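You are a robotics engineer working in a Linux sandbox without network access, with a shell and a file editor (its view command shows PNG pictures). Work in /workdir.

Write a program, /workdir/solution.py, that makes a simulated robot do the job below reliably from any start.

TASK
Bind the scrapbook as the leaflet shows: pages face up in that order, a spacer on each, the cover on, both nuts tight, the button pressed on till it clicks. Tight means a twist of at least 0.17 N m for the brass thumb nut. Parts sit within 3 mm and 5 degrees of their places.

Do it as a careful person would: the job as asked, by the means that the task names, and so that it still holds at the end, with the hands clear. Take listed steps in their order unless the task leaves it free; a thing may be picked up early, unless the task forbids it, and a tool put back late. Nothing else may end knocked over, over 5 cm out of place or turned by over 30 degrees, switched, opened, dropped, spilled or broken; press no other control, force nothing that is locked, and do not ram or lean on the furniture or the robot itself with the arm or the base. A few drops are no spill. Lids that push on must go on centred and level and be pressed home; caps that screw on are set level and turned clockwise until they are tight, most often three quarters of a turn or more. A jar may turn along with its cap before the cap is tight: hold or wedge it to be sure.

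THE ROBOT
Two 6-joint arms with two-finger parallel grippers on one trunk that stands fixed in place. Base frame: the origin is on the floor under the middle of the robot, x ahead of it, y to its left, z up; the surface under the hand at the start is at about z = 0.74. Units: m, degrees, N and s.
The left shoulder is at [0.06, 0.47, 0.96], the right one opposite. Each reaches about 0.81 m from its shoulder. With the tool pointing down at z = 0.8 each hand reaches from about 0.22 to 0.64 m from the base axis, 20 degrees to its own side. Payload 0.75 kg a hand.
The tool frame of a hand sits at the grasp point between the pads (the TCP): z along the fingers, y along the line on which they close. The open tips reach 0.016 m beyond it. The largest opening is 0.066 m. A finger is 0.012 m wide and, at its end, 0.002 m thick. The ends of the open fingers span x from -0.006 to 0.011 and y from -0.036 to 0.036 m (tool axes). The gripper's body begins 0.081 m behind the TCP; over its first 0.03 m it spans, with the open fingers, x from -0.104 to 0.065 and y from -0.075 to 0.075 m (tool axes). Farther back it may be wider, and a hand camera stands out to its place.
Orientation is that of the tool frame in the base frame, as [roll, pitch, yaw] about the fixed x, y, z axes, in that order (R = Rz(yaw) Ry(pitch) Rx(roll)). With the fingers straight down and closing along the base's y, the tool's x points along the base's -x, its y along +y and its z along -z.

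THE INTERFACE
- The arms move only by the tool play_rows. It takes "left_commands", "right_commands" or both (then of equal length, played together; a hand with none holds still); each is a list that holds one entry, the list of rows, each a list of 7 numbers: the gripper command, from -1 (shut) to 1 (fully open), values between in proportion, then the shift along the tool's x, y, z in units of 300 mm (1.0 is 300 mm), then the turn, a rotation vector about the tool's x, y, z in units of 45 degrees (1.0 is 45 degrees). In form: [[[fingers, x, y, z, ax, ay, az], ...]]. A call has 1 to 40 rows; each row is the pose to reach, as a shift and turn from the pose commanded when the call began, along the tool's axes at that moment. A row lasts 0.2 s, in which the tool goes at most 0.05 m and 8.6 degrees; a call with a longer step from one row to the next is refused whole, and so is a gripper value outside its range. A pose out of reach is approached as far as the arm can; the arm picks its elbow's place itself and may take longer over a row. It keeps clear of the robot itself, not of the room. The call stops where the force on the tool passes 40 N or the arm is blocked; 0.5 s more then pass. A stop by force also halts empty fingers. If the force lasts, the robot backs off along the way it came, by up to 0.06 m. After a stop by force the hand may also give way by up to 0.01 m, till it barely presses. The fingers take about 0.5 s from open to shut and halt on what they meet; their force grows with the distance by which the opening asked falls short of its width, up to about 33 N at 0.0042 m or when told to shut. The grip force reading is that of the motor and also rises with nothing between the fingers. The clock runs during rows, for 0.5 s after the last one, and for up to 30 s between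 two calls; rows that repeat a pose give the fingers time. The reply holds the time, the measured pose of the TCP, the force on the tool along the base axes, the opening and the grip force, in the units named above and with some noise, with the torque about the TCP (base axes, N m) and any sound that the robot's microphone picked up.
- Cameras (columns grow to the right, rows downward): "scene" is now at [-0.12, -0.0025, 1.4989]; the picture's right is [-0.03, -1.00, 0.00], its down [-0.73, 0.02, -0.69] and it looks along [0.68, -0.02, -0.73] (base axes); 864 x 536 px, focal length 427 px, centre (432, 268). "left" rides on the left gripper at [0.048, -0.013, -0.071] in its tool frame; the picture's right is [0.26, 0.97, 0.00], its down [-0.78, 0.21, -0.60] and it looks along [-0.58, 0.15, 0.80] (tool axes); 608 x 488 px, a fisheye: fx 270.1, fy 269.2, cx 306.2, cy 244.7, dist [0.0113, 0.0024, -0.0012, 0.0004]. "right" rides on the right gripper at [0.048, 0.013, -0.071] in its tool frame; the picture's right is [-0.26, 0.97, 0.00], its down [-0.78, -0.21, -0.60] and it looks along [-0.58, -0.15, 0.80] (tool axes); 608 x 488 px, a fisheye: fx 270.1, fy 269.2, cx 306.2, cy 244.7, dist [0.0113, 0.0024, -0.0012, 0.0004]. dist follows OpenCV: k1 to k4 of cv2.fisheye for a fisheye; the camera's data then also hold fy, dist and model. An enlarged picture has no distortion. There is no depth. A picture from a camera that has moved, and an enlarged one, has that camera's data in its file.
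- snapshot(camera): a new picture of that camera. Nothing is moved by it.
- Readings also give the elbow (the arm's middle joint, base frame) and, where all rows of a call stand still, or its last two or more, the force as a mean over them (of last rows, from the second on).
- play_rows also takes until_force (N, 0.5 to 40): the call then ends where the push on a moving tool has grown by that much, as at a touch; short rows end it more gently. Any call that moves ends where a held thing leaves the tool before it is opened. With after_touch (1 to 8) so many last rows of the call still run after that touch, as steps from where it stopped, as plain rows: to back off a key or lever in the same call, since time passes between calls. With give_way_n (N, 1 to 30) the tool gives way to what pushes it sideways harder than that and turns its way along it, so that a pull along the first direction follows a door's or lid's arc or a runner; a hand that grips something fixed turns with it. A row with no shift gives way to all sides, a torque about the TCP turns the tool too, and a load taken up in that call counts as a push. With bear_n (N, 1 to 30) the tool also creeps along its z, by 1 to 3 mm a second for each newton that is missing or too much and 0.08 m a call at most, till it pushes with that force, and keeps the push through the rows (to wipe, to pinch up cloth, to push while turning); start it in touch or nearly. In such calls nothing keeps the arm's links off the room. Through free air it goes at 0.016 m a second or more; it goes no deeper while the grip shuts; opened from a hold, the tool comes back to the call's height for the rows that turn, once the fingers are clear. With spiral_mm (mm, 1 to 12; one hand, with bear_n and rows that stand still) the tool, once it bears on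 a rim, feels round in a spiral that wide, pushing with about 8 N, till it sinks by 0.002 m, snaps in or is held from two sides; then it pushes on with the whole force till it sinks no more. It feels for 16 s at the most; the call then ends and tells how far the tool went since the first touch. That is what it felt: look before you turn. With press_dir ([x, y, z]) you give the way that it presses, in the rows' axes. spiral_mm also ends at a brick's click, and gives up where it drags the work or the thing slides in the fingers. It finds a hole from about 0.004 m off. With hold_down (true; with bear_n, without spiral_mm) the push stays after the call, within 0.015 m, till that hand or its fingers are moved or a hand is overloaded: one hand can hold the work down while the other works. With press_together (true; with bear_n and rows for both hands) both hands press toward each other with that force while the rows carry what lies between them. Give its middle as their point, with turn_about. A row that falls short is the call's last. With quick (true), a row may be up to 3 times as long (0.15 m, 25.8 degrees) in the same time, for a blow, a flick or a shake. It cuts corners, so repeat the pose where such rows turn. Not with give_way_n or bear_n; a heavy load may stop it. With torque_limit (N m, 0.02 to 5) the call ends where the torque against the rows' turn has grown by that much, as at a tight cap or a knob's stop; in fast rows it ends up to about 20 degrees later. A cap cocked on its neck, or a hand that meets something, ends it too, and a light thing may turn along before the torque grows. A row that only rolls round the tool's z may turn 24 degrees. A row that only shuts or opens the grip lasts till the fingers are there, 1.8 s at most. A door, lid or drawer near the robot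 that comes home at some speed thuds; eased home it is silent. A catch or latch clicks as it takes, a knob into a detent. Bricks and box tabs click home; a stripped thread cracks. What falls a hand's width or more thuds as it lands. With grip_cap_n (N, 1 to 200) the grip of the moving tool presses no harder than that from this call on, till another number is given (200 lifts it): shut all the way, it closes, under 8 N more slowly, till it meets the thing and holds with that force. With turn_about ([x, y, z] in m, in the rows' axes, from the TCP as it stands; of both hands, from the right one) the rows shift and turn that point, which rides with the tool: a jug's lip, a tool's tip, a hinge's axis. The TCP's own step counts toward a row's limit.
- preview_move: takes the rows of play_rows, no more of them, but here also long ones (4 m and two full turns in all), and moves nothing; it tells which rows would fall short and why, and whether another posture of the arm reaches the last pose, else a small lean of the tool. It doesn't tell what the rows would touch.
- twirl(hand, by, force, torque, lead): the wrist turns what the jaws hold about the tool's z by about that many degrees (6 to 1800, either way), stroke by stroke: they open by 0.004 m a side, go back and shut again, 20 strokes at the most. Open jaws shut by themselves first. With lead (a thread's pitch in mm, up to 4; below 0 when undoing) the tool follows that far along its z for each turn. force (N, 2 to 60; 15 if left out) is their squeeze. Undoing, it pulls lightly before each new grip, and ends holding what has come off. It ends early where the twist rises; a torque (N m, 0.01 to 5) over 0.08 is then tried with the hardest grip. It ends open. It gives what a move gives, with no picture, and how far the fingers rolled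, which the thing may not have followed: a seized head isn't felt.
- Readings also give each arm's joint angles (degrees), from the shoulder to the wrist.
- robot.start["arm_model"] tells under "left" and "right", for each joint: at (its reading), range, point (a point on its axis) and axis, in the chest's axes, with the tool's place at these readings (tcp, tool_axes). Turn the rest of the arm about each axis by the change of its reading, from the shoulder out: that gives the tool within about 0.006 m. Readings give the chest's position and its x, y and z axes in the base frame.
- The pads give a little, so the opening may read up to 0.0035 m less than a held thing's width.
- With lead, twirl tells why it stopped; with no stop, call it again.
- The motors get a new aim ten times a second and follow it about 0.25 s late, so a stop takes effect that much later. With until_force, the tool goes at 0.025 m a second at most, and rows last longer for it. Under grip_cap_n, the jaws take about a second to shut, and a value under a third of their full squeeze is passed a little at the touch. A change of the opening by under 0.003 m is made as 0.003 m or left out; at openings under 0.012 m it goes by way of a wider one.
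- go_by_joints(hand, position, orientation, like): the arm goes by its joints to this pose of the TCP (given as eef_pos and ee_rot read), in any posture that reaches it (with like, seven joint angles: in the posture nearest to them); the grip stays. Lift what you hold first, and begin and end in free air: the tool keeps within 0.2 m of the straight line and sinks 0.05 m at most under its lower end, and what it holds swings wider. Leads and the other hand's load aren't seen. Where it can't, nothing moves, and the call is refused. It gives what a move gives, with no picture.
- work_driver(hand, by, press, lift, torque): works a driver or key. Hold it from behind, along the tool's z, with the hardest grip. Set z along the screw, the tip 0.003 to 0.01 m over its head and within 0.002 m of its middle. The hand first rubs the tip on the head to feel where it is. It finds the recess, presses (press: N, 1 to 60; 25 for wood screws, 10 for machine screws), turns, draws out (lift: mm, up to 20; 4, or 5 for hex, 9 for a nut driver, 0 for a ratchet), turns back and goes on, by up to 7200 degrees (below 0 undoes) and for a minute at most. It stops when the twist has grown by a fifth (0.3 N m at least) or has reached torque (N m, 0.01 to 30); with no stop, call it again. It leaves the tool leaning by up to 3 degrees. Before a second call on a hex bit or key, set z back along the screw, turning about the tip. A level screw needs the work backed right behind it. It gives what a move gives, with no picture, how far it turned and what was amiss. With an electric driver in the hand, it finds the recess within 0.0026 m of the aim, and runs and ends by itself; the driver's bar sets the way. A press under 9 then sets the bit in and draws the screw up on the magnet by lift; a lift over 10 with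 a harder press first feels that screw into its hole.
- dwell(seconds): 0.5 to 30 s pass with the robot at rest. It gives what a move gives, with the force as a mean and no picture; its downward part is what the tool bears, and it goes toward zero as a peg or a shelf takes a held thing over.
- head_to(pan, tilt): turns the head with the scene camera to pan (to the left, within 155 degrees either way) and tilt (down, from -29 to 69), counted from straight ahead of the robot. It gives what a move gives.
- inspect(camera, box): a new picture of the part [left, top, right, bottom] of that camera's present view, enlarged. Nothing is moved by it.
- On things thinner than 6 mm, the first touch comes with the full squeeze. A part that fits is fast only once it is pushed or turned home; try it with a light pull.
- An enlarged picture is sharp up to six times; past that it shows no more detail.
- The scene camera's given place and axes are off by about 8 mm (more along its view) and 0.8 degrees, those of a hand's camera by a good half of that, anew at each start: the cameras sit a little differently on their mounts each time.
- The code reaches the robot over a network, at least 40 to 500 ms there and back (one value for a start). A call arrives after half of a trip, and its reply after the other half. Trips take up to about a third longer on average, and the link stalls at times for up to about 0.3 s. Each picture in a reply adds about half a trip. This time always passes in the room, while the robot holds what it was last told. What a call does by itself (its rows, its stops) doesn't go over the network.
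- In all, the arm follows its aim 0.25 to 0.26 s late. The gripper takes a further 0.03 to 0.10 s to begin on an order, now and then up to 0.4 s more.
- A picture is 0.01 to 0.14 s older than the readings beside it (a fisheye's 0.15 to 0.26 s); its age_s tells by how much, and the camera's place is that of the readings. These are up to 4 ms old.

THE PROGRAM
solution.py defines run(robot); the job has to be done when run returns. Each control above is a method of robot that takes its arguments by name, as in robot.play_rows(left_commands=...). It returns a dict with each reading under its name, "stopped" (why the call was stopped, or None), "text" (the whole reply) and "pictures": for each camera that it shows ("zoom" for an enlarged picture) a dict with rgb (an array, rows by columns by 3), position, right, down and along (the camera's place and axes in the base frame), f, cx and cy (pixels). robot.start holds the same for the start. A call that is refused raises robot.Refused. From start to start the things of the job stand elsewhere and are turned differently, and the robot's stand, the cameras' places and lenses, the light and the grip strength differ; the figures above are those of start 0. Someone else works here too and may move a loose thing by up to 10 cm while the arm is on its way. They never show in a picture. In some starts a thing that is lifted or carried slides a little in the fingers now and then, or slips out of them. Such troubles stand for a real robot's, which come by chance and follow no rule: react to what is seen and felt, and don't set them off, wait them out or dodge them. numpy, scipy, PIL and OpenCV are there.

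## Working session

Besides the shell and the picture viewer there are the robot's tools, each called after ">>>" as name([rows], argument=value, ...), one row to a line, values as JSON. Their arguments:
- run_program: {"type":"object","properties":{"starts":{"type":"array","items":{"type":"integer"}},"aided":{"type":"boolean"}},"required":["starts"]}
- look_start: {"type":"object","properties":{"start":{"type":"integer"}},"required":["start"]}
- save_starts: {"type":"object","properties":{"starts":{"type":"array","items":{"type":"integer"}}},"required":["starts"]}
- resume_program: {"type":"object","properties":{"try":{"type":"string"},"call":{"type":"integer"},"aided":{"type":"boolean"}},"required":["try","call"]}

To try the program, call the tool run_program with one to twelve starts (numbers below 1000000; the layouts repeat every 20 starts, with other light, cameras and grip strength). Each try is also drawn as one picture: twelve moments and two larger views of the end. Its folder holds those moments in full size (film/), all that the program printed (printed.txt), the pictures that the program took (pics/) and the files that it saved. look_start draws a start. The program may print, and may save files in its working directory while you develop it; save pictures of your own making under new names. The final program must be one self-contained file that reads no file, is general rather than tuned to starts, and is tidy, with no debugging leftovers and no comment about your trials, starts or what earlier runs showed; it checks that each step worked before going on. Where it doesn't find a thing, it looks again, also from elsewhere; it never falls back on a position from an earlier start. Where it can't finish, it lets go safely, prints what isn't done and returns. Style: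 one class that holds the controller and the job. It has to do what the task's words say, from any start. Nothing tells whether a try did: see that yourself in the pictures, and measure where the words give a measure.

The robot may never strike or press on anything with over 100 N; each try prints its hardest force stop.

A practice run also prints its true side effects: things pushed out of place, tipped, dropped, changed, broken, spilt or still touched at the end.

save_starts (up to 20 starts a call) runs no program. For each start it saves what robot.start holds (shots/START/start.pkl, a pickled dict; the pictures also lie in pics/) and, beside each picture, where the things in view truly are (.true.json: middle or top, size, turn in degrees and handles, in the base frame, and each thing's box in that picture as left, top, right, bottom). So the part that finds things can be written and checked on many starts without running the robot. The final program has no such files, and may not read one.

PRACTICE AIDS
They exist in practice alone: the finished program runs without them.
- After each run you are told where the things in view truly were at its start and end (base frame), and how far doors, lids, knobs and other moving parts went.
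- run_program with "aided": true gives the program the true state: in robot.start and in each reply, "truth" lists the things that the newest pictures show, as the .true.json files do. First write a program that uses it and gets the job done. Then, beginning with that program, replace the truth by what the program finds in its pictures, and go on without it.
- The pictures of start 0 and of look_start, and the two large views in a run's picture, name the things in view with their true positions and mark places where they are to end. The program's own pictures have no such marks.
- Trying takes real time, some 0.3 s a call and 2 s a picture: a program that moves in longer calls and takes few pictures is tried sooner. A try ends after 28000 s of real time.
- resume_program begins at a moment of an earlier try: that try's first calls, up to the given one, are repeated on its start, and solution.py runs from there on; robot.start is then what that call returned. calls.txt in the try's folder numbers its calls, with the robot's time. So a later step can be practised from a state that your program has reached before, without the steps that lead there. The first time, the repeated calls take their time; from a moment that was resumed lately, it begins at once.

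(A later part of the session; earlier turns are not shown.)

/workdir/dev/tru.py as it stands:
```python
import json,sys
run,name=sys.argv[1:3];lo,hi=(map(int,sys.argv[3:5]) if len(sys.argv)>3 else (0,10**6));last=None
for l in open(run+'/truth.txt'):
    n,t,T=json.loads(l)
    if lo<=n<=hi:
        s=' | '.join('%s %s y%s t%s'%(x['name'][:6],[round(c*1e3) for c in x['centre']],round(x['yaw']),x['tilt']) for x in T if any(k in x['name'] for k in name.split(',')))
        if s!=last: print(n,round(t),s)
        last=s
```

>>> run_program(starts=[80,62,63,64,66,67,68,70,72,73,74,78], aided=true)

```text
start 80: the program ran to its end; ended at 1534 s after 862 calls; force stops 0; side effects: none; picture: runs/035_start80/film.png
truly, at the start (base frame, m): green leaf page middle [0.51, 0.38, 0.763], turned -90.0 degrees; spacer strip middle [0.325, -0.013, 0.755], turned -91.0 degrees; red heart page middle [0.51, 0.21, 0.763], turned -90.0 degrees; spacer strip middle [0.36, -0.175, 0.755], turned -93.0 degrees; blue domino page middle [0.36, 0.38, 0.763], turned -90.0 degrees; spacer strip middle [0.272, -0.201, 0.75], turned 2.0 degrees; yellow house page middle [0.51, -0.15, 0.763], turned -90.0 degrees; spacer strip middle [0.36, -0.285, 0.755], turned -87.0 degrees; pink tile page middle [0.36, 0.21, 0.763], turned -90.0 degrees; spacer strip middle [0.34, -0.387, 0.755], turned 101.0 degrees; black front cover middle [0.51, -0.32, 0.763], turned -90.0 degrees; brass thumb nut middle [0.4, -0.036, 0.757], turned 88.0 degrees; brass thumb nut middle [0.393, 0.102, 0.757], turned 35.0 degrees; orange cover button middle [0.372, -0.079, 0.756], turned -96.0 degrees; glue book project board middle [0.435, 0.03, 0.749], turned -90.0 degrees; back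 cover with posts middle [0.495, 0.03, 0.788], turned -90.0 degrees
truly, at the end (base frame, m): green leaf page middle [0.495, 0.028, 0.76], turned -89.0 degrees; spacer strip middle [0.494, 0.087, 0.773], turned -88.0 degrees; red heart page middle [0.495, 0.028, 0.771], turned -89.0 degrees; spacer strip middle [0.494, 0.087, 0.795], turned -88.0 degrees; blue domino page middle [0.496, 0.027, 0.782], turned -88.0 degrees; spacer strip middle [0.494, 0.087, 0.784], turned 92.0 degrees; yellow house page middle [0.496, 0.027, 0.793], turned -88.0 degrees; spacer strip middle [0.494, 0.087, 0.806], turned 92.0 degrees; pink tile page middle [0.496, 0.027, 0.804], turned -88.0 degrees; spacer strip middle [0.495, 0.088, 0.762], turned -88.0 degrees; black front cover middle [0.495, 0.027, 0.815], turned -88.0 degrees; brass thumb nut middle [0.524, 0.089, 0.819], turned 37.0 degrees; brass thumb nut middle [0.464, 0.087, 0.819], turned 0.0 degrees; orange cover button middle [0.47, 0.017, 0.818], turned -50.0 degrees
The scrapbook is bound.

start 62: the program ran to its end; ended at 1498 s after 894 calls; force stops 0; side effects: none; picture: runs/035_start62/film.png
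truly, at the start (base frame, m): green leaf page middle [0.56, 0.33, 0.763], turned -90.0 degrees; spacer strip middle [0.383, -0.077, 0.755], turned 168.0 degrees; red heart page middle [0.56, 0.16, 0.763], turned -90.0 degrees; spacer strip middle [0.41, -0.225, 0.755], turned -93.0 degrees; blue domino page middle [0.41, 0.33, 0.763], turned -90.0 degrees; spacer strip middle [0.373, -0.269, 0.755], turned 97.0 degrees; yellow house page middle [0.56, -0.2, 0.763], turned -90.0 degrees; spacer strip middle [0.41, -0.335, 0.755], turned -87.0 degrees; pink tile page middle [0.41, 0.16, 0.763], turned -90.0 degrees; spacer strip middle [0.437, -0.417, 0.755], turned 36.0 degrees; black front cover middle [0.56, -0.37, 0.763], turned -90.0 degrees; brass thumb nut middle [0.447, -0.06, 0.757], turned 177.0 degrees; brass thumb nut middle [0.427, 0.033, 0.757], turned -175.0 degrees; orange cover button middle [0.463, -0.017, 0.756], turned -80.0 degrees; glue book project board middle [0.485, -0.02, 0.749], turned -90.0 degrees; back cover with posts middle [0.545, -0.02, 0.788], turned -90.0 degrees
truly, at the end (base frame, m): green leaf page middle [0.536, -0.027, 0.76], turned -89.0 degrees; spacer strip middle [0.534, 0.033, 0.762], turned -89.0 degrees; red heart page middle [0.534, -0.026, 0.771], turned -90.0 degrees; spacer strip middle [0.534, 0.033, 0.773], turned -89.0 degrees; blue domino page middle [0.534, -0.027, 0.782], turned -89.0 degrees; spacer strip middle [0.534, 0.033, 0.784], turned -89.0 degrees; yellow house page middle [0.534, -0.026, 0.793], turned -90.0 degrees; spacer strip middle [0.535, 0.033, 0.795], turned 91.0 degrees; pink tile page middle [0.535, -0.027, 0.804], turned -89.0 degrees; spacer strip middle [0.534, 0.033, 0.806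], turned -89.0 degrees; black front cover middle [0.535, -0.027, 0.815], turned -89.0 degrees; brass thumb nut middle [0.564, 0.034, 0.819], turned 79.0 degrees; brass thumb nut middle [0.504, 0.033, 0.819], turned 163.0 degrees; orange cover button middle [0.509, -0.038, 0.818], turned -107.0 degrees
The scrapbook is bound.

start 63: the program ran to its end; ended at 1414 s after 822 calls; force stops 0; side effects: none; picture: runs/035_start63/film.png
truly, at the start (base frame, m): green leaf page middle [0.56, 0.38, 0.763], turned -90.0 degrees; spacer strip middle [0.41, -0.12, 0.755], turned -88.0 degrees; red heart page middle [0.56, 0.21, 0.763], turned -90.0 degrees; spacer strip middle [0.41, -0.175, 0.755], turned -93.0 degrees; blue domino page middle [0.41, 0.38, 0.763], turned -90.0 degrees; spacer strip middle [0.41, -0.23, 0.755], turned -90.0 degrees; yellow house page middle [0.56, -0.15, 0.763], turned -90.0 degrees; spacer strip middle [0.433, -0.398, 0.755], turned 15.0 degrees; pink tile page middle [0.41, 0.21, 0.763], turned -90.0 degrees; spacer strip middle [0.352, -0.375, 0.755], turned -28.0 degrees; black front cover middle [0.56, -0.32, 0.763], turned -90.0 degrees; brass thumb nut middle [0.455, -0.022, 0.757], turned -143.0 degrees; brass thumb nut middle [0.395, -0.07, 0.757], turned -102.0 degrees; orange cover button middle [0.391, 0.102, 0.756], turned 16.0 degrees; glue book project board middle [0.485, 0.03, 0.749], turned -90.0 degrees; back cover with posts middle [0.545, 0.03, 0.788], turned -90.0 degrees
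truly, at the end (base frame, m): green leaf page middle [0.533, 0.027, 0.76], turned -86.0 degrees; spacer strip middle [0.53, 0.087, 0.773], turned -86.0 degrees; red heart page middle [0.533, 0.027, 0.771], turned -86.0 degrees; spacer strip middle [0.53, 0.087, 0.784], turned -86.0 degrees; blue domino page middle [0.534, 0.027, 0.782], turned -86.0 degrees; spacer strip middle [0.529, 0.087, 0.795], turned 94.0 degrees; yellow house page middle [0.533, 0.027, 0.793], turned -86.0 degrees; spacer strip middle [0.53, 0.087, 0.806], turned -86.0 degrees; pink tile page middle [0.533, 0.027, 0.804], turned -86.0 degrees; spacer strip middle [0.529, 0.087, 0.762], turned 94.0 degrees; black front cover middle [0.533, 0.027, 0.815], turned -86.0 degrees; brass thumb nut middle [0.5, 0.085, 0.819], turned 176.0 degrees; brass thumb nut middle [0.56, 0.089, 0.819], turned -98.0 degrees; orange cover button middle [0.508, 0.016, 0.818], turned 35.0 degrees
The scrapbook is bound.

start 64: the program ran to its end; ended at 1619 s after 982 calls; force stops 0; side effects: none; picture: runs/035_start64/film.png
truly, at the start (base frame, m): green leaf page middle [0.56, 0.33, 0.763], turned -90.0 degrees; spacer strip middle [0.378, -0.136, 0.755], turned -122.0 degrees; red heart page middle [0.56, 0.16, 0.763], turned -90.0 degrees; spacer strip middle [0.364, 0.05, 0.755], turned -81.0 degrees; blue domino page middle [0.41, 0.33, 0.763], turned -90.0 degrees; spacer strip middle [0.441, -0.277, 0.755], turned -113.0 degrees; yellow house page middle [0.56, -0.2, 0.763], turned -90.0 degrees; spacer strip middle [0.41, -0.335, 0.755], turned -87.0 degrees; pink tile page middle [0.41, 0.16, 0.763], turned -90.0 degrees; spacer strip middle [0.428, -0.438,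 0.755], turned -42.0 degrees; black front cover middle [0.56, -0.37, 0.763], turned -90.0 degrees; brass thumb nut middle [0.453, 0.06, 0.757], turned 176.0 degrees; brass thumb nut middle [0.43, -0.073, 0.757], turned 0.0 degrees; orange cover button middle [0.456, -0.019, 0.756], turned 9.0 degrees; glue book project board middle [0.485, -0.02, 0.749], turned -90.0 degrees; back cover with posts middle [0.545, -0.02, 0.788], turned -90.0 degrees
truly, at the end (base frame, m): green leaf page middle [0.53, -0.01, 0.76], turned -93.0 degrees; spacer strip middle [0.534, 0.051, 0.784], turned -93.0 degrees; red heart page middle [0.53, -0.009, 0.771], turned -94.0 degrees; spacer strip middle [0.534, 0.05, 0.762], turned -93.0 degrees; blue domino page middle [0.531, -0.008, 0.782], turned -93.0 degrees; spacer strip middle [0.534, 0.051, 0.795], turned -93.0 degrees; yellow house page middle [0.53, -0.009, 0.793], turned -93.0 degrees; spacer strip middle [0.534, 0.051, 0.806], turned 87.0 degrees; pink tile page middle [0.53, -0.009, 0.804], turned -93.0 degrees; spacer strip middle [0.534, 0.05, 0.773], turned 87.0 degrees; black front cover middle [0.531, -0.009, 0.815], turned -93.0 degrees; brass thumb nut middle [0.504, 0.052, 0.819], turned -23.0 degrees; brass thumb nut middle [0.564, 0.05, 0.819], turned -93.0 degrees; orange cover button middle [0.504, -0.018, 0.818], turned -9.0 degrees
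The scrapbook is bound.

start 66: the program ran to its end; ended at 1314 s after 762 calls; force stops 0; side effects: none; picture: runs/035_start66/film.png
truly, at the start (base frame, m): green leaf page middle [0.51, 0.38, 0.763], turned -90.0 degrees; spacer strip middle [0.29, -0.134, 0.755], turned 170.0 degrees; red heart page middle [0.51, 0.21, 0.763], turned -90.0 degrees; spacer strip middle [0.389, -0.081, 0.755], turned -93.0 degrees; blue domino page middle [0.36, 0.38, 0.763], turned -90.0 degrees; spacer strip middle [0.36, -0.23, 0.755], turned -90.0 degrees; yellow house page middle [0.51, -0.15, 0.763], turned -90.0 degrees; spacer strip middle [0.36, -0.285, 0.755], turned -87.0 degrees; pink tile page middle [0.36, 0.21, 0.763], turned -90.0 degrees; spacer strip middle [0.36, -0.34, 0.755], turned -92.0 degrees; black front cover middle [0.51, -0.32, 0.763], turned -90.0 degrees; brass thumb nut middle [0.362, 0.069, 0.757], turned 94.0 degrees; brass thumb nut middle [0.355, 0.013, 0.757], turned 8.0 degrees; orange cover button middle [0.35, -0.03, 0.756], turned -90.0 degrees; glue book project board middle [0.435, 0.03, 0.749], turned -90.0 degrees; back cover with posts middle [0.495, 0.03, 0.788], turned -90.0 degrees
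truly, at the end (base frame, m): green leaf page middle [0.499, 0.052, 0.76], turned -89.0 degrees; spacer strip middle [0.498, 0.112, 0.762], turned -89.0 degrees; red heart page middle [0.498, 0.052, 0.771], turned -89.0 degrees; spacer strip middle [0.499, 0.111, 0.773], turned -89.0 degrees; blue domino page middle [0.499, 0.052, 0.782], turned -90.0 degrees; spacer strip middle [0.499, 0.111, 0.784], turned 91.0 degrees; yellow house page middle [0.5, 0.051, 0.793], turned -89.0 degrees; spacer strip middle [0.499, 0.111, 0.795], turned 91.0 degrees; pink tile page middle [0.5, 0.051, 0.804], turned -89.0 degrees; spacer strip middle [0.499, 0.111, 0.806], turned 91.0 degrees; black front cover middle [0.499, 0.051, 0.815], turned -89.0 degrees; brass thumb nut middle [0.469, 0.111, 0.819], turned 75.0 degrees; brass thumb nut middle [0.529, 0.112, 0.819], turned -10.0 degrees; orange cover button middle [0.473, 0.041, 0.818], turned -89.0 degrees
The scrapbook is bound.

start 67: the program ran to its end; ended at 900 s after 537 calls; force stops 0; side effects: none; picture: runs/035_start67/film.png
truly, at the start (base frame, m): green leaf page middle [0.56, 0.33, 0.763], turned -90.0 degrees; spacer strip middle [0.464, -0.144, 0.755], turned -171.0 degrees; red heart page middle [0.56, 0.16, 0.763], turned -90.0 degrees; spacer strip middle [0.348, -0.205, 0.755], turned -179.0 degrees; blue domino page middle [0.41, 0.33, 0.763], turned -90.0 degrees; spacer strip middle [0.41, -0.28, 0.755], turned -90.0 degrees; yellow house page middle [0.56, -0.2, 0.763], turned -90.0 degrees; spacer strip middle [0.41, -0.335, 0.755], turned -87.0 degrees; pink tile page middle [0.41, 0.16, 0.763], turned -90.0 degrees; spacer strip middle [0.393, -0.447,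 0.755], turned 42.0 degrees; black front cover middle [0.56, -0.37, 0.763], turned -90.0 degrees; brass thumb nut middle [0.444, 0.054, 0.757], turned -117.0 degrees; brass thumb nut middle [0.448, -0.041, 0.757], turned -90.0 degrees; orange cover button middle [0.401, 0.04, 0.757], turned 146.0 degrees; glue book project board middle [0.485, -0.02, 0.749], turned -90.0 degrees; back cover with posts middle [0.545, -0.02, 0.788], turned -90.0 degrees
truly, at the end (base frame, m): green leaf page middle [0.539, -0.031, 0.76], turned -90.0 degrees; spacer strip middle [0.538, 0.029, 0.773], turned -90.0 degrees; red heart page middle [0.539, -0.031, 0.771], turned -90.0 degrees; spacer strip middle [0.346, -0.205, 0.755], turned -179.0 degrees; blue domino page middle [0.408, 0.327, 0.763], turned -90.0 degrees; spacer strip middle [0.409, -0.278, 0.755], turned -90.0 degrees; yellow house page middle [0.552, -0.198, 0.763], turned -90.0 degrees; spacer strip middle [0.409, -0.332, 0.755], turned -87.0 degrees; pink tile page middle [0.411, 0.151, 0.763], turned -90.0 degrees; spacer strip middle [0.538, 0.029, 0.762], turned -90.0 degrees; black front cover middle [0.552, -0.366, 0.763], turned -90.0 degrees; brass thumb nut middle [0.441, 0.048, 0.757], turned -118.0 degrees; brass thumb nut middle [0.444, -0.045, 0.757], turned -90.0 degrees; orange cover button middle [0.394, 0.029, 0.757], turned 144.0 degrees
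Not done: the blue page could not be picked up; not fitted: 1 blue page, 1 yellow page, 1 pink page, 1 cover, 3 spacer, 2 nut, 1 button.

start 68: the program ran to its end; ended at 1452 s after 788 calls; force stops 0; side effects: none; picture: runs/035_start68/film.png
truly, at the start (base frame, m): green leaf page middle [0.51, 0.38, 0.763], turned -90.0 degrees; spacer strip middle [0.36, -0.12, 0.755], turned -88.0 degrees; red heart page middle [0.51, 0.21, 0.763], turned -90.0 degrees; spacer strip middle [0.36, -0.175, 0.755], turned -93.0 degrees; blue domino page middle [0.36, 0.38, 0.763], turned -90.0 degrees; spacer strip middle [0.36, -0.23, 0.755], turned -90.0 degrees; yellow house page middle [0.51, -0.15, 0.763], turned -90.0 degrees; spacer strip middle [0.379, -0.395, 0.755], turned 98.0 degrees; pink tile page middle [0.36, 0.21, 0.763], turned -90.0 degrees; spacer strip middle [0.39, -0.293, 0.755], turned 125.0 degrees; black front cover middle [0.51, -0.32, 0.763], turned -90.0 degrees; brass thumb nut middle [0.402, 0.014, 0.757], turned 45.0 degrees; brass thumb nut middle [0.417, -0.032, 0.757], turned -167.0 degrees; orange cover button middle [0.34, -0.006, 0.756], turned -147.0 degrees; glue book project board middle [0.435, 0.03, 0.749], turned -90.0 degrees; back cover with posts middle [0.495, 0.03, 0.788], turned -90.0 degrees
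truly, at the end (base frame, m): green leaf page middle [0.499, 0.019, 0.76], turned -90.0 degrees; spacer strip middle [0.498, 0.079, 0.773], turned -90.0 degrees; red heart page middle [0.499, 0.019, 0.771], turned -90.0 degrees; spacer strip middle [0.498, 0.079, 0.784], turned -90.0 degrees; blue domino page middle [0.499, 0.019, 0.782], turned -90.0 degrees; spacer strip middle [0.498, 0.079, 0.795], turned 90.0 degrees; yellow house page middle [0.498, 0.019, 0.793], turned -90.0 degrees; spacer strip middle [0.498, 0.079, 0.762], turned -90.0 degrees; pink tile page middle [0.498, 0.02, 0.804], turned -90.0 degrees; spacer strip middle [0.498, 0.079, 0.806], turned -89.0 degrees; black front cover middle [0.498, 0.019, 0.815], turned -90.0 degrees; brass thumb nut middle [0.468, 0.079, 0.819], turned 5.0 degrees; brass thumb nut middle [0.528, 0.08, 0.819], turned 136.0 degrees; orange cover button middle [0.472, 0.009, 0.818], turned -147.0 degrees
The scrapbook is bound.

start 70: the program ran to its end; ended at 1574 s after 879 calls; force stops 0; side effects: none; picture: runs/035_start70/film.png
truly, at the start (base frame, m): green leaf page middle [0.56, 0.33, 0.763], turned -90.0 degrees; spacer strip middle [0.347, -0.168, 0.755], turned 93.0 degrees; red heart page middle [0.56, 0.16, 0.763], turned -90.0 degrees; spacer strip middle [0.41, -0.225, 0.755], turned -93.0 degrees; blue domino page middle [0.41, 0.33, 0.763], turned -90.0 degrees; spacer strip middle [0.41, -0.28, 0.755], turned -90.0 degrees; yellow house page middle [0.56, -0.2, 0.763], turned -90.0 degrees; spacer strip middle [0.353, -0.345, 0.755], turned -82.0 degrees; pink tile page middle [0.41, 0.16, 0.763], turned -90.0 degrees; spacer strip middle [0.368, -0.398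, 0.755], turned -78.0 degrees; black front cover middle [0.56, -0.37, 0.763], turned -90.0 degrees; brass thumb nut middle [0.466, -0.069, 0.757], turned 92.0 degrees; brass thumb nut middle [0.466, -0.112, 0.757], turned 146.0 degrees; orange cover button middle [0.428, 0.031, 0.756], turned 85.0 degrees; glue book project board middle [0.485, -0.02, 0.749], turned -90.0 degrees; back cover with posts middle [0.545, -0.02, 0.788], turned -90.0 degrees
truly, at the end (base frame, m): green leaf page middle [0.531, -0.033, 0.76], turned -90.0 degrees; spacer strip middle [0.531, 0.027, 0.762], turned -91.0 degrees; red heart page middle [0.532, -0.034, 0.771], turned -90.0 degrees; spacer strip middle [0.531, 0.027, 0.773], turned -91.0 degrees; blue domino page middle [0.532, -0.033, 0.782], turned -90.0 degrees; spacer strip middle [0.531, 0.027, 0.784], turned 90.0 degrees; yellow house page middle [0.532, -0.033, 0.793], turned -90.0 degrees; spacer strip middle [0.532, 0.027, 0.795], turned 90.0 degrees; pink tile page middle [0.531, -0.033, 0.804], turned -90.0 degrees; spacer strip middle [0.531, 0.027, 0.806], turned 90.0 degrees; black front cover middle [0.532, -0.033, 0.815], turned -89.0 degrees; brass thumb nut middle [0.502, 0.027, 0.819], turned 30.0 degrees; brass thumb nut middle [0.562, 0.027, 0.819], turned 110.0 degrees; orange cover button middle [0.506, -0.044, 0.818], turned 86.0 degrees
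The scrapbook is bound.

start 72: the program ran to its end; ended at 1489 s after 814 calls; force stops 0; side effects: none; picture: runs/035_start72/film.png
truly, at the start (base frame, m): green leaf page middle [0.51, 0.38, 0.763], turned -90.0 degrees; spacer strip middle [0.316, -0.127, 0.755], turned -82.0 degrees; red heart page middle [0.51, 0.21, 0.763], turned -90.0 degrees; spacer strip middle [0.36, -0.175, 0.755], turned -93.0 degrees; blue domino page middle [0.36, 0.38, 0.763], turned -90.0 degrees; spacer strip middle [0.318, -0.044, 0.755], turned 126.0 degrees; yellow house page middle [0.51, -0.15, 0.763], turned -90.0 degrees; spacer strip middle [0.36, -0.285, 0.755], turned -87.0 degrees; pink tile page middle [0.36, 0.21, 0.763], turned -90.0 degrees; spacer strip middle [0.392, -0.346, 0.755], turned -65.0 degrees; black front cover middle [0.51, -0.32, 0.763], turned -90.0 degrees; brass thumb nut middle [0.378, 0.087, 0.757], turned 44.0 degrees; brass thumb nut middle [0.35, 0.03, 0.757], turned -90.0 degrees; orange cover button middle [0.403, -0.053, 0.756], turned -169.0 degrees; glue book project board middle [0.435, 0.03, 0.749], turned -90.0 degrees; back cover with posts middle [0.495, 0.03, 0.788], turned -90.0 degrees
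truly, at the end (base frame, m): green leaf page middle [0.496, 0.029, 0.76], turned -90.0 degrees; spacer strip middle [0.495, 0.088, 0.773], turned -89.0 degrees; red heart page middle [0.496, 0.028, 0.771], turned -89.0 degrees; spacer strip middle [0.495, 0.089, 0.784], turned -90.0 degrees; blue domino page middle [0.496, 0.028, 0.782], turned -89.0 degrees; spacer strip middle [0.496, 0.088, 0.762], turned -89.0 degrees; yellow house page middle [0.496, 0.029, 0.793], turned -90.0 degrees; spacer strip middle [0.495, 0.089, 0.795], turned 90.0 degrees; pink tile page middle [0.495, 0.029, 0.804], turned -90.0 degrees; spacer strip middle [0.496, 0.089, 0.806], turned 91.0 degrees; black front cover middle [0.495, 0.029, 0.815], turned -89.0 degrees; brass thumb nut middle [0.465, 0.089, 0.819], turned 29.0 degrees; brass thumb nut middle [0.525, 0.09, 0.819], turned -111.0 degrees; orange cover button middle [0.469, 0.019, 0.818], turned 161.0 degrees
The scrapbook is bound.

start 73: the program ran to its end; ended at 1456 s after 720 calls; force stops 0; side effects: none; picture: runs/035_start73/film.png
truly, at the start (base frame, m): green leaf page middle [0.56, 0.33, 0.763], turned -90.0 degrees; spacer strip middle [0.338, -0.151, 0.755], turned -31.0 degrees; red heart page middle [0.56, 0.16, 0.763], turned -90.0 degrees; spacer strip middle [0.462, -0.242, 0.755], turned -12.0 degrees; blue domino page middle [0.41, 0.33, 0.763], turned -90.0 degrees; spacer strip middle [0.356, -0.288, 0.755], turned -91.0 degrees; yellow house page middle [0.56, -0.2, 0.763], turned -90.0 degrees; spacer strip middle [0.41, -0.335, 0.755], turned -87.0 degrees; pink tile page middle [0.41, 0.16, 0.763], turned -90.0 degrees; spacer strip middle [0.439, -0.446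, 0.755], turned -148.0 degrees; black front cover middle [0.56, -0.37, 0.763], turned -90.0 degrees; brass thumb nut middle [0.426, 0.057, 0.757], turned -5.0 degrees; brass thumb nut middle [0.401, -0.068, 0.757], turned 119.0 degrees; orange cover button middle [0.403, -0.128, 0.756], turned 63.0 degrees; glue book project board middle [0.485, -0.02, 0.749], turned -90.0 degrees; back cover with posts middle [0.545, -0.02, 0.788], turned -90.0 degrees
truly, at the end (base frame, m): green leaf page middle [0.532, -0.031, 0.76], turned -92.0 degrees; spacer strip middle [0.533, 0.028, 0.762], turned 89.0 degrees; red heart page middle [0.532, -0.031, 0.771], turned -93.0 degrees; spacer strip middle [0.533, 0.029, 0.783], turned 88.0 degrees; blue domino page middle [0.531, -0.031, 0.782], turned -92.0 degrees; spacer strip middle [0.534, 0.029, 0.794], turned 88.0 degrees; yellow house page middle [0.531, -0.031, 0.792], turned -92.0 degrees; spacer strip middle [0.533, 0.029, 0.805], turned 88.0 degrees; pink tile page middle [0.531, -0.031, 0.803], turned -92.0 degrees; spacer strip middle [0.534, 0.028, 0.773], turned 88.0 degrees; black front cover middle [0.455, -0.159, 0.76], turned -109.0 degrees; brass thumb nut middle [0.422, 0.041, 0.757], turned -8.0 degrees; brass thumb nut middle [0.39, -0.067, 0.757], turned 114.0 degrees; orange cover button middle [0.376, -0.14, 0.756], turned 43.0 degrees
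Not done: the cover is not to be seen; not fitted: 1 cover, 2 nut, 1 button.

start 74: the program ran to its end; ended at 1487 s after 774 calls; force stops 0; side effects: none; picture: runs/035_start74/film.png
truly, at the start (base frame, m): green leaf page middle [0.56, 0.33, 0.763], turned -90.0 degrees; spacer strip middle [0.364, 0.045, 0.755], turned 62.0 degrees; red heart page middle [0.56, 0.16, 0.763], turned -90.0 degrees; spacer strip middle [0.446, -0.259, 0.755], turned 61.0 degrees; blue domino page middle [0.41, 0.33, 0.763], turned -90.0 degrees; spacer strip middle [0.344, -0.445, 0.755], turned 108.0 degrees; yellow house page middle [0.56, -0.2, 0.763], turned -90.0 degrees; spacer strip middle [0.41, -0.335, 0.755], turned -87.0 degrees; pink tile page middle [0.41, 0.16, 0.763], turned -90.0 degrees; spacer strip middle [0.41, -0.39, 0.755], turned -92.0 degrees; black front cover middle [0.56, -0.37, 0.763], turned -90.0 degrees; brass thumb nut middle [0.42, -0.064, 0.757], turned -170.0 degrees; brass thumb nut middle [0.403, -0.122, 0.757], turned 73.0 degrees; orange cover button middle [0.463, -0.1, 0.756], turned 116.0 degrees; glue book project board middle [0.485, -0.02, 0.749], turned -90.0 degrees; back cover with posts middle [0.545, -0.02, 0.788], turned -90.0 degrees
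truly, at the end (base frame, m): green leaf page middle [0.536, -0.033, 0.76], turned -90.0 degrees; spacer strip middle [0.536, 0.027, 0.762], turned 90.0 degrees; red heart page middle [0.536, -0.033, 0.771], turned -90.0 degrees; spacer strip middle [0.535, 0.028, 0.784], turned 90.0 degrees; blue domino page middle [0.535, -0.033, 0.782], turned -90.0 degrees; spacer strip middle [0.536, 0.027, 0.773], turned -90.0 degrees; yellow house page middle [0.535, -0.032, 0.793], turned -90.0 degrees; spacer strip middle [0.535, 0.027, 0.795], turned 90.0 degrees; pink tile page middle [0.535, -0.033, 0.804], turned -90.0 degrees; spacer strip middle [0.535, 0.027, 0.806], turned 90.0 degrees; black front cover middle [0.535, -0.033, 0.815], turned -90.0 degrees; brass thumb nut middle [0.505, 0.028, 0.819], turned -180.0 degrees; brass thumb nut middle [0.565, 0.028, 0.819], turned 71.0 degrees; orange cover button middle [0.509, -0.042, 0.818], turned 71.0 degrees
The scrapbook is bound.

start 78: the program ran to its end; ended at 1481 s after 897 calls; force stops 0; side effects: none; picture: runs/035_start78/film.png
truly, at the start (base frame, m): green leaf page middle [0.51, 0.38, 0.763], turned -90.0 degrees; spacer strip middle [0.259, -0.012, 0.744], turned -2.0 degrees; red heart page middle [0.51, 0.21, 0.763], turned -90.0 degrees; spacer strip middle [0.36, -0.175, 0.755], turned -93.0 degrees; blue domino page middle [0.36, 0.38, 0.763], turned -90.0 degrees; spacer strip middle [0.36, -0.23, 0.755], turned -90.0 degrees; yellow house page middle [0.51, -0.15, 0.763], turned -90.0 degrees; spacer strip middle [0.336, -0.275, 0.755], turned -78.0 degrees; pink tile page middle [0.36, 0.21, 0.763], turned -90.0 degrees; spacer strip middle [0.332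, -0.347, 0.755], turned 121.0 degrees; black front cover middle [0.51, -0.32, 0.763], turned -90.0 degrees; brass thumb nut middle [0.394, 0.067, 0.757], turned -49.0 degrees; brass thumb nut middle [0.35, 0.03, 0.757], turned -90.0 degrees; orange cover button middle [0.408, -0.008, 0.756], turned 176.0 degrees; glue book project board middle [0.435, 0.03, 0.749], turned -90.0 degrees; back cover with posts middle [0.495, 0.03, 0.788], turned -90.0 degrees
truly, at the end (base frame, m): green leaf page middle [0.491, 0.02, 0.76], turned -90.0 degrees; spacer strip middle [0.492, 0.08, 0.762], turned 90.0 degrees; red heart page middle [0.491, 0.021, 0.771], turned -91.0 degrees; spacer strip middle [0.492, 0.08, 0.773], turned -90.0 degrees; blue domino page middle [0.491, 0.02, 0.782], turned -90.0 degrees; spacer strip middle [0.491, 0.08, 0.784], turned 90.0 degrees; yellow house page middle [0.491, 0.02, 0.793], turned -90.0 degrees; spacer strip middle [0.492, 0.08, 0.795], turned 90.0 degrees; pink tile page middle [0.491, 0.021, 0.804], turned -90.0 degrees; spacer strip middle [0.491, 0.081, 0.806], turned -90.0 degrees; black front cover middle [0.491, 0.021, 0.815], turned -90.0 degrees; brass thumb nut middle [0.462, 0.081, 0.819], turned -80.0 degrees; brass thumb nut middle [0.522, 0.081, 0.819], turned -103.0 degrees; orange cover button middle [0.465, 0.011, 0.818], turned 147.0 degrees
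The scrapbook is bound.
```

```bash
cd /workdir; for r in runs/035_*; do echo "== $r"; grep -E "wall" $r/out.txt | sed -n '1p;$p' | tr '\n' ' '; echo; grep -E "STOP|EXC|LOST|SLID|missed|HEARD|leaflet|behind|tighten" $r/out.txt | cut -c1-210; done
```

```text
== runs/035_start62
wall 22:37:15 wall 23:31:48 
7   leaflet ['grbyp', 'grbyp', 'grbyp', 'grbyp', 'grbyp']
  STOP 597 play_rows stopped in row 5 (left hand): the torque grew by the amount asked; the commanded pose is now the measured one
612   tighten -9.607198146386025 [  0.  159.6 309.2]
  STOP 649 play_rows stopped in row 5 (left hand): the torque grew by the amount asked; the commanded pose is now the measured one
680   tighten 36.123678882144034 [  0.  -34.2   5.6   5.9 -30.8   5.4  -3.8 -31.9 -20.8  15.2 -68.4  25.6  15.7  25.6   5.4  -3.6  25.9  35.2 -14.3  -3.8]
  STOP 693 play_rows stopped in row 16 (left hand): the torque grew by the amount asked; the commanded pose is now the measured one
725   tighten 6.471169173820694 [  0.   54.1  25.2  15.   54.1  14.4  14.9   4.9  35.2 -16.   43.7  13.9  -4.9  13.7  23.5  33.5  43.3  62.9  73.   42.3]
  STOP 733 play_rows stopped in row 5 (left hand): the torque grew by the amount asked; the commanded pose is now the measured one
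766   tighten 1.7664471811305946 [  0.   48.3  40.   58.   69.5  69.9  29.1  59.7  88.6  26.1  56.   48.3  66.4 108.5  98.8  77.9  67.6  57.5 108.3  78.7]
  STOP 778 play_rows stopped in row 4 (left hand): the torque grew by the amount asked; the commanded pose is now the measured one
796   tighten -3.38556549835489 [  0.  205.4 181.5 124.8  92.5 171.4 343.6]
817   tighten 23.55104270004933 [  0.   64.   73.9 164.  235.1 268.9 195.5 325.1]
  HEARD 846 snap
== runs/035_start63
wall 22:38:02 wall 23:26:19 
7   leaflet ['grbyp', 'grbyp', 'grbyp', 'grbyp', 'grbyp']
  STOP 623 play_rows stopped in row 6 (left hand): the torque grew by the amount asked; the commanded pose is now the measured one
639   tighten 3.467446951897569 [  0.  175.1 237.5 255.4 337.2]
  STOP 679 play_rows stopped in row 5 (left hand): the torque grew by the amount asked; the commanded pose is now the measured one
692   tighten 0.7457086698300676 [  0.  280.9]
712   tighten -3.12460444922167 [  0.  143.1 174.3 173.3 331.8]
735   SLID button sh 0.79 n 30 at [475.1 158.3 841.1] d [-0.8 -0.1  1.5] [-0.1  1.4 -0. ]
  HEARD 746 snap
== runs/035_start64
wall 22:36:28 wall 23:36:22 
6   leaflet ['grbyp', 'grbyp', 'grbyp', 'grbyp', 'grbyp']
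  STOP 598 play_rows stopped in row 11 (left hand): the torque grew by the amount asked; the commanded pose is now the measured one
634   tighten -45.71942350942354 [  0.   53.7  42.3 135.4  70.7  89.8 106.7   0.9  37.1 136.4  -7.9  48.   94.3 135.2  87.5  30.3 118.1 132.8   8.3 153.2]
  STOP 650 play_rows stopped in row 15 (left hand): the torque grew by the amount asked; the commanded pose is now the measured one
665   tighten -10.812945901791227 [  0.  103.   82.  193.8 320.5]
  STOP 701 play_rows stopped in row 6 (left hand): the torque grew by the amount asked; the commanded pose is now the measured one
734   tighten -5.722409751777736 [  0.  254.   93.8  70.6  93.3  41.9 113.2  85.3   7.7  95.2  73.5 111.6  92.9  86.2  99.1  79.7  75.7 125.8 111.7  70.6]
772   tighten -8.58668629018409 [  0.   99.8  97.9 118.   75.8  57.3  91.  123.6  60.8  88.5  86.5 113.5 105.3  85.8 109.9 121.7 103.9  95.   97.8 -14.4]
  STOP 784 play_rows stopped in row 5 (left hand): the torque grew by the amount asked; the commanded pose is now the measured one
816   tighten 19.43827725960737 [  0.   71.8  16.7  93.4  -0.8  43.6  55.2  46.7  39.3  36.5  48.9  53.5  69.7  37.6  92.8 102.  153.8  87.7  83.6  97.6]
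  STOP 830 play_rows stopped in row 5 (left hand): the torque grew by the amount asked; the commanded pose is now the measured one
864   tighten 34.03989122114306 [  0.  -74.9  -1.  192.5 270.  267.5 243.6 150.   -4.8 -68.5  69.2 244.2 249.2  99.4  69.7  75.5  87.3  63.9 211.1 281.5]
897   SLID button sh 0.89 n 39 at [489.7 160.8 825.1] d [-1.  -0.1  1.7] [-0.9  1.8  0. ]
  HEARD 898 snap
== runs/035_start66
wall 22:36:30 wall 23:21:30 
6   leaflet ['grbyp', 'grbyp', 'grbyp', 'grbyp', 'grbyp']
430   SLID pink sh 0.99 n 115 at [500.4 160.9 863.6] d [ 0.3  0.3 -5.7] [-2.2 -3.  -0. ]
  STOP 511 play_rows stopped in row 1 (right hand): the held thing left the tool; the commanded pose is now the measured one
511   behind 0.0, -200.0] chest position: [0.0001, 0.0001, 0.9602] chest axes: [[1.0, 0.0, 0.0], [0.0, 1.0, 0.0], [0.0, 0.0, 1.0]] head pan, tilt: [-0.1, 48.0] stopped in row 1 (right hand): the held thing left
512   LOST cover [363.2  -9.4 837.4]
  STOP 599 play_rows stopped in row 5 (left hand): the torque grew by the amount asked; the commanded pose is now the measured one
617   tighten 24.482724986241987 [  0.  180.6 193.  198.4  31.8 193.8 299. ]
  STOP 653 play_rows stopped in row 5 (left hand): the torque grew by the amount asked; the commanded pose is now the measured one
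671   tighten -5.785629103150909 [  0.  257.5 218.8  12.2 208.4 243.8 320.8]
688   tighten -15.18843370232157 [  0.  330.2]
711   SLID button sh 0.80 n 35 at [474.4 149.4 840.7] d [-0.5  0.1  1.2] [-0.5  2.6  0. ]
  HEARD 722 snap
== runs/035_start67
wall 22:37:57 wall 23:06:15 
6   leaflet ['grbyp', 'grbyp', 'grbyp', 'grbyp', 'grbyp']
  STOP 324 play_rows stopped in row 6 (left hand): the held thing left the tool; the commanded pose is now the measured one
324   behind 70.0, -170.0] chest position: [-0.0001, 0.0002, 0.9601] chest axes: [[1.0, 0.0, 0.0], [0.0, 1.0, 0.0], [0.0, 0.0, 1.0]] head pan, tilt: [0.0, 48.0] stopped in row 6 (left hand): the held thing left
325   LOST blue [380.1 492.8 845.7]
EXC 459 the blue page could not be picked up
== runs/035_start68
wall 22:38:01 wall 23:28:42 
6   leaflet ['grbyp', 'grbyp', 'grbyp', 'grbyp', 'grbyp']
  STOP 505 play_rows stopped in row 5 (right hand): the held thing left the tool; the commanded pose is now the measured one
505   behind 0.0, -200.0] chest position: [0.0001, 0.0001, 0.9602] chest axes: [[1.0, 0.0, 0.0], [0.0, 1.0, 0.0], [0.0, 0.0, 1.0]] head pan, tilt: [-0.1, 48.0] stopped in row 5 (right hand): the held thing left
506   LOST cover [350.8 -19.5 837.3]
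  STOP 595 play_rows stopped in row 18 (left hand): the torque grew by the amount asked; the commanded pose is now the measured one
626   tighten -6.46234329918912 [  0.   65.3   2.   -9.2   7.8 -31.5 -22.7  60.9  70.1 -32.9  26.8  17.4  39.7   5.6   5.4  55.9  96.5  36.7  89.8  -9.5]
  STOP 643 play_rows stopped in row 8 (left hand): the torque grew by the amount asked; the commanded pose is now the measured one
657   tighten -9.429113599370533 [  0.  217.1 278.1]
  STOP 693 play_rows stopped in row 6 (left hand): the torque grew by the amount asked; the commanded pose is now the measured one
714   tighten 15.192546639995992 [  0.  172.5 146.2 120.   49.8  25.7 170.9 271.3]
729   tighten -22.583942428583555 [  0.  305.9]
  HEARD 764 snap
== runs/035_start70
wall 22:37:54 wall 23:31:26 
6   leaflet ['grbyp', 'grbyp', 'grbyp', 'grbyp', 'grbyp']
  STOP 94 play_rows stopped in row 5 (right hand): the arm was blocked (hand on something outside); the commanded pose is now the measured one
94   behind 02, 0.0001, 0.9602] chest axes: [[1.0, 0.0, 0.0], [0.0, 1.0, 0.0], [0.0, 0.0, 1.0]] head pan, tilt: [0.0, 48.1] stops so far: 1 stopped in row 5 (right hand): the arm was blocked (hand on something 
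  STOP 636 play_rows stopped in row 5 (left hand): the torque grew by the amount asked; the commanded pose is now the measured one
649   tighten -14.741918020793346 [  0.  278.4]
  STOP 683 play_rows stopped in row 6 (left hand): the torque grew by the amount asked; the commanded pose is now the measured one
715   tighten 10.983399875372404 [  0.  121.3  69.6  66.6  63.8  80.6  34.2  45.6  81.8  29.   40.   30.   62.   13.1  58.9  53.   52.2  71.6  24.6 118.1]
  STOP 724 play_rows stopped in row 4 (left hand): the torque grew by the amount asked; the commanded pose is now the measured one
751   tighten 49.91117493724817 [  0.  143.7  39.4  26.2  65.6 201.1 261.2 222.5 180.9 128.4  18.7  37.   52.4 258.2 338.9]
766   tighten -7.842465483150206 [  0.  183.8 285.9]
  HEARD 794 snap
== runs/035_start72
wall 22:37:15 wall 23:30:07 
7   leaflet ['grbyp', 'grbyp', 'grbyp', 'grbyp', 'grbyp']
  STOP 567 play_rows stopped in row 7 (left hand): the torque grew by the amount asked; the commanded pose is now the measured one
598   tighten -12.16973059847229 [  0.   33.8  33.5  63.9  34.   55.   73.9  55.2  44.6  54.7  35.5  95.6  46.   44.1  65.4 105.4  54.3  84.9  56.   83.7]
  STOP 612 play_rows stopped in row 4 (left hand): the torque grew by the amount asked; the commanded pose is now the measured one
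634   tighten 3.9986167958611296 [  0.  139.7 197.8 186.1 156.3 187.  177.1 218.2 227.2 267.4 277.9]
  STOP 678 play_rows stopped in row 5 (left hand): the torque grew by the amount asked; the commanded pose is now the measured one
709   tighten 16.585866272911453 [  0.   24.6  73.1  24.   48.7  13.8  28.2  28.1  18.8 -10.5   7.8  49.8  20.4  31.1  51.   11.   39.5  33.   49.8  48.8]
  STOP 723 play_rows stopped in row 13 (left hand): the torque grew by the amount asked; the commanded pose is now the measured one
738   tighten -5.2428494080214305 [  0.  330.1]
756   tighten 13.1923124278532 [  0.  219.2 305.9]
  HEARD 790 snap
== runs/035_start73
wall 22:36:34 wall 23:24:30 
7   leaflet ['grbyp', 'grbyp', 'grbyp', 'grbyp', 'grbyp']
  STOP 613 play_rows stopped in row 13 (left hand): the held thing left the tool; the commanded pose is now the measured one
613   behind [210.0, -140.0] chest position: [-0.0001, 0.0, 0.9599] chest axes: [[1.0, 0.0, 0.0], [0.0, 1.0, 0.0], [0.0, 0.0, 1.0]] head pan, tilt: [0.0, 48.0] stopped in row 13 (left hand): the held thing left
614   LOST cover [530.1 149.4 891.3]
  STOP 630 play_rows stopped in row 4 (left hand): the held thing left the tool; the commanded pose is now the measured one
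630   behind  [180.0, -170.0] chest position: [-0.0001, 0.0, 0.9599] chest axes: [[1.0, 0.0, 0.0], [0.0, 1.0, 0.0], [0.0, 0.0, 1.0]] head pan, tilt: [0.0, 48.0] stopped in row 4 (left hand): the held thing left
631   LOST nut [341.1 415.4 833. ]
EXC 657 the cover is not to be seen
== runs/035_start74
wall 22:37:13 wall 23:24:36 
6   leaflet ['grbyp', 'grbyp', 'grbyp', 'grbyp', 'grbyp']
232   SLID spacer sh 0.97 n 77 at [503.9 216.4 839.8] d [-0.1 -0.   0.3] [2.2 0.3 0. ]
  STOP 607 play_rows stopped in row 5 (left hand): the torque grew by the amount asked; the commanded pose is now the measured one
624   tighten 1.160678102861565 [  0.  240.1 349.7]
  STOP 660 play_rows stopped in row 5 (left hand): the torque grew by the amount asked; the commanded pose is now the measured one
673   tighten -12.784866040034448 [  0.  348.9]
692   tighten -2.1485640653297557 [  0. 159. 275.]
  HEARD 725 snap
== runs/035_start78
wall 22:36:30 wall 23:30:32 
6   leaflet ['grbyp', 'grbyp', 'grbyp', 'grbyp', 'grbyp']
  STOP 174 play_rows stopped in row 5 (left hand): the held thing left the tool; the commanded pose is now the measured one
174   behind  [190.0, -150.0] chest position: [0.0001, 0.0001, 0.96] chest axes: [[1.0, 0.0, 0.0], [0.0, 1.0, 0.0], [0.0, 0.0, 1.0]] head pan, tilt: [0.0, 47.9] stopped in row 5 (left hand): the held thing left
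175   LOST red [501.3 139.4 887.8]
  STOP 618 play_rows stopped in row 18 (left hand): the torque grew by the amount asked; the commanded pose is now the measured one
650   tighten 8.921667461348939 [  0.   10.7  29.4  39.8  20.8  13.8  11.5  20.4  29.5  60.   51.1  58.5  12.2 101.6  37.8  42.2  39.3  34.2  23.1   8. ]
  STOP 663 play_rows stopped in row 8 (left hand): the torque grew by the amount asked; the commanded pose is now the measured one
678   tighten 2.059421538247924 [  0.  210.2 272.2]
  STOP 713 play_rows stopped in row 10 (left hand): the torque grew by the amount asked; the commanded pose is now the measured one
747   tighten 6.521642012120403 [  0.   63.2  34.1  82.8  73.6  65.4  27.2  50.1  33.9  82.4   4.1 102.9  29.6  63.8  52.4  88.1  73.5  53.2  51.4  52.8]
  STOP 759 play_rows stopped in row 17 (left hand): the torque grew by the amount asked; the commanded pose is now the measured one
790   tighten -7.757814362806603 [  0.   33.3  90.4  32.7  24.8 109.8  53.2  73.6  16.6  25.3   9.5  14.6  41.6  22.2  72.8  68.8  46.9  11.5  80.8   5.4]
  STOP 802 play_rows stopped in row 5 (left hand): the torque grew by the amount asked; the commanded pose is now the measured one
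822   tighten -7.022457991481921 [  0.  265.2 234.9 149.  169.4 249.5 321. ]
842   tighten 33.83237555034219 [  0.  200.1 204.8 146.5  61.1 118.2 223.  314.9]
861   SLID button sh 0.93 n 41 at [466.2 141.6 874.7] d [0.1 0.4 1.1] [ 0.5  0.9 -0. ]
  HEARD 873 snap
== runs/035_start80
wall 22:37:15 wall 23:31:05 
6   leaflet ['grbyp', 'grbyp', 'grbyp', 'grbyp', 'grbyp']
266   SLID red sh 0.94 n 94 at [487.  166.3 818.6] d [-0.1 -0.   0.7] [4.4 0.8 0.1]
  STOP 426 play_rows stopped in row 18 (right hand): the held thing left the tool; the commanded pose is now the measured one
426   behind : [90.0, -260.0] chest position: [0.0002, -0.0, 0.96] chest axes: [[1.0, 0.0, 0.0], [0.0, 1.0, 0.0], [0.0, 0.0, 1.0]] head pan, tilt: [0.0, 47.9] stopped in row 18 (right hand): the held thing left
427   LOST yellow [304.7  51.5 840.8]
616   SLID cover sh 0.93 n 132 at [483.9 167.3 866.3] d [-0.1  0.7  0.3] [-0.2  0.3  0. ]
  STOP 669 play_rows stopped in row 11 (left hand): the torque grew by the amount asked; the commanded pose is now the measured one
702   tighten 7.1000594091604965 [  0.   68.6  48.9 107.2  -4.8  37.2  34.2  60.7  58.9  30.  -18.1  49.3  60.6  48.5  -8.7  70.3  27.6  28.1  74.8 120.9]
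  STOP 712 play_rows stopped in row 16 (left hand): the torque grew by the amount asked; the commanded pose is now the measured one
728   tighten -23.58770759936793 [  0.  190.  249.8 296.1]
  STOP 766 play_rows stopped in row 5 (left hand): the torque grew by the amount asked; the commanded pose is now the measured one
781   tighten -13.744474116654207 [  0.  248.9 294.6]
797   tighten -35.33132015852903 [  0.  185.9 277.1]
824   SLID button sh 0.90 n 38 at [459.8 157.2 840.9] d [-0.5  0.1  0.9] [-1.2  2.7  0. ]
  HEARD 838 snap
```

```bash
cd /workdir; awk '$1>=312 && $1<=400' runs/035_start67/out.txt | cut -c1-200 | head -60; python3 dev/tru.py runs/035_start67 blue 310 360; ls runs/035_start67 | tail -50 | tr '\n' ' '
```

```text
313   choose blue [5.3 0.  inf]
313   choose blue [ 0. inf]
313   choose blue [ 0. inf]
313   hop blue left [374.9 500.2 761. ] [374.9 500.2 761. ]
317   sight blue sh 0.96 n 108 at [374.9 499.8 761.3] d [ 0.1 -0.5  0.3] [-0.   0.1  0.1]
321   lowered l miss [-0.1  0.6  0.3] [0.  0.3 0.6]  F [2. 0. 3.] gap 62.2 D 326
324   behind 70.0, -170.0] chest position: [-0.0001, 0.0002, 0.9601] chest axes: [[1.0, 0.0, 0.0], [0.0, 1.0, 0.0], [0.0, 0.0, 1.0]] head pan, tilt: [0.0, 48.0] stopped in row 6 (left hand): the held 
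325   LOST blue [380.1 492.8 845.7]
328 survey t 542 [448.7 149.5] -0.2 gr0 re0 bl1 ye1 pi1 co1 sp3 nu2 bu1 
328   choose blue [5.3 0.  inf]
328   choose blue [ 0. inf]
328   choose blue [ 0. inf]
328   hop blue left [369.1 510.  761.4] [375.  500.4 761. ]
333   sight blue sh 0.99 n 110 at [369.4 510.2 761.1] d [ 0.3  0.3 -0.2] [-0.   0.1 -0. ]
337   lowered l miss [-0.4  0.2  0.4] [-0.  -0.2  0.5]  F [1. 0. 3.] gap 62.2 D 323
341   held blue sh 0.98 n 98 at [373.5 499.6 826.6] d [-0.1  0.2  0.4] [ 0.1  0.3 -0.1]
345   laid l miss [0.1 0.6 0.5] [ 0.1 -0.4  0.1]  F [ 2. -0.  3.] gap 47.0 D 329
347   choose blue [5.3 0.  inf]
347   choose blue [ 0. inf]
347   choose blue [ 0. inf]
347   hop blue left [375.  500.4 761. ] [375.  500.4 761. ]
351   sight blue sh 0.99 n 111 at [374.8 499.8 761.2] d [-0.2 -0.6  0.2] [-0.1  0.1 -0.1]
355   lowered l miss [1.5 0.5 0.4] [ 0.2 -0.4  0. ]  F [-2. -1.  3.] gap 62.2 D 327
359   held blue sh 0.95 n 93 at [374.6 499.8 827.1] d [ 0.2 -0.5  0.3] [0.1 0.6 0.1]
363   laid l miss [-0.6  0.3  0.1] [-0.2 -0.1 -0.2]  F [2. 1. 4.] gap 47.0 D 326
365   choose blue [5.3 0.  inf]
365   choose blue [ 0. inf]
365   choose blue [ 0. inf]
365   hop blue left [375.  500.4 761. ] [375.  500.4 761. ]
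369   sight blue sh 0.99 n 111 at [375.5 500.7 761.3] d [0.5 0.4 0.2] [-0.   0.   0.2]
373   lowered l miss [-0.5  0.8  0.1] [0.1 0.3 0.3]  F [1. 0. 2.] gap 62.2 D 327
377   held blue sh 0.97 n 97 at [374.6 499.6 826.6] d [ 0.3 -0.1  0.5] [ 0.1  0.2 -0.1]
381   laid l miss [-0.3  0.9  0.5] [-0.1 -0.2  0. ]  F [ 1. -0.  3.] gap 47.0 D 327
383   choose blue [5.3 0.  inf]
383   choose blue [ 0. inf]
383   choose blue [ 0. inf]
383   hop blue left [375.  500.4 761. ] [375.  500.4 761. ]
387   sight blue sh 0.99 n 110 at [375.2 500.  761.2] d [ 0.3 -0.4  0.2] [-0.  -0.  -0.1]
391   lowered l miss [0.2 0.1 0.4] [ 0.4  0.  -0.1]  F [1. 1. 3.] gap 62.2 D 327
395   held blue sh 0.97 n 96 at [374.5 499.2 826.7] d [-0.1 -0.2  0.5] [0.1 0.  0. ]
399   laid l miss [ 0.   1.1 -0. ] [-0.2  0.1  0.1]  F [0. 0. 3.] gap 47.0 D 327
310 516 blue d [375, 497, 767] y-90 t0
311 518 blue d [375, 497, 764] y-90 t0
312 519 blue d [375, 497, 763] y-90 t0
323 535 blue d [367, 496, 785] y-90 t1
324 537 blue d [369, 507, 763] y-90 t0
339 561 blue d [361, 506, 786] y-90 t1
340 564 blue d [373, 497, 828] y-90 t0
342 567 blue d [374, 498, 792] y-90 t0
343 568 blue d [375, 497, 777] y-90 t0
344 570 blue d [375, 497, 767] y-90 t0
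345 571 blue d [375, 497, 764] y-90 t0
346 572 blue d [375, 497, 763] y-90 t0
357 588 blue d [369, 497, 784] y-90 t1
358 592 blue d [374, 498, 829] y-90 t0
360 594 blue d [374, 499, 791] y-90 t0
d193_heldred.jpg d197_heldred.jpg d202_heldred.jpg d210_sightred.jpg d214_sightspacer.jpg d222_heldspacer.jpg d226_heldspacer.jpg d232_heldspacer.jpg d240_sightspacer.jpg d245_sightblue.jpg d253_heldblue.jpg d263_sightblue.jpg d271_heldblue.jpg d281_sightblue.jpg d289_heldblue.jpg d299_sightblue.jpg d307_heldblue.jpg d317_sightblue.jpg d328_survey.jpg d333_sightblue.jpg d341_heldblue.jpg d351_sightblue.jpg d359_heldblue.jpg d369_sightblue.jpg d377_heldblue.jpg d387_sightblue.jpg d395_heldblue.jpg d405_sightblue.jpg d413_heldblue.jpg d423_sightblue.jpg d431_heldblue.jpg d441_sightblue.jpg d449_heldblue.jpg d479_survey.jpg d499_survey.jpg d518_survey.jpg d537_survey.jpg end.ckpt film film.png gathered.ckpt out.txt pics printed.txt s04.ckpt s12.ckpt s15.ckpt s23.ckpt solution.py truth.txt 
```

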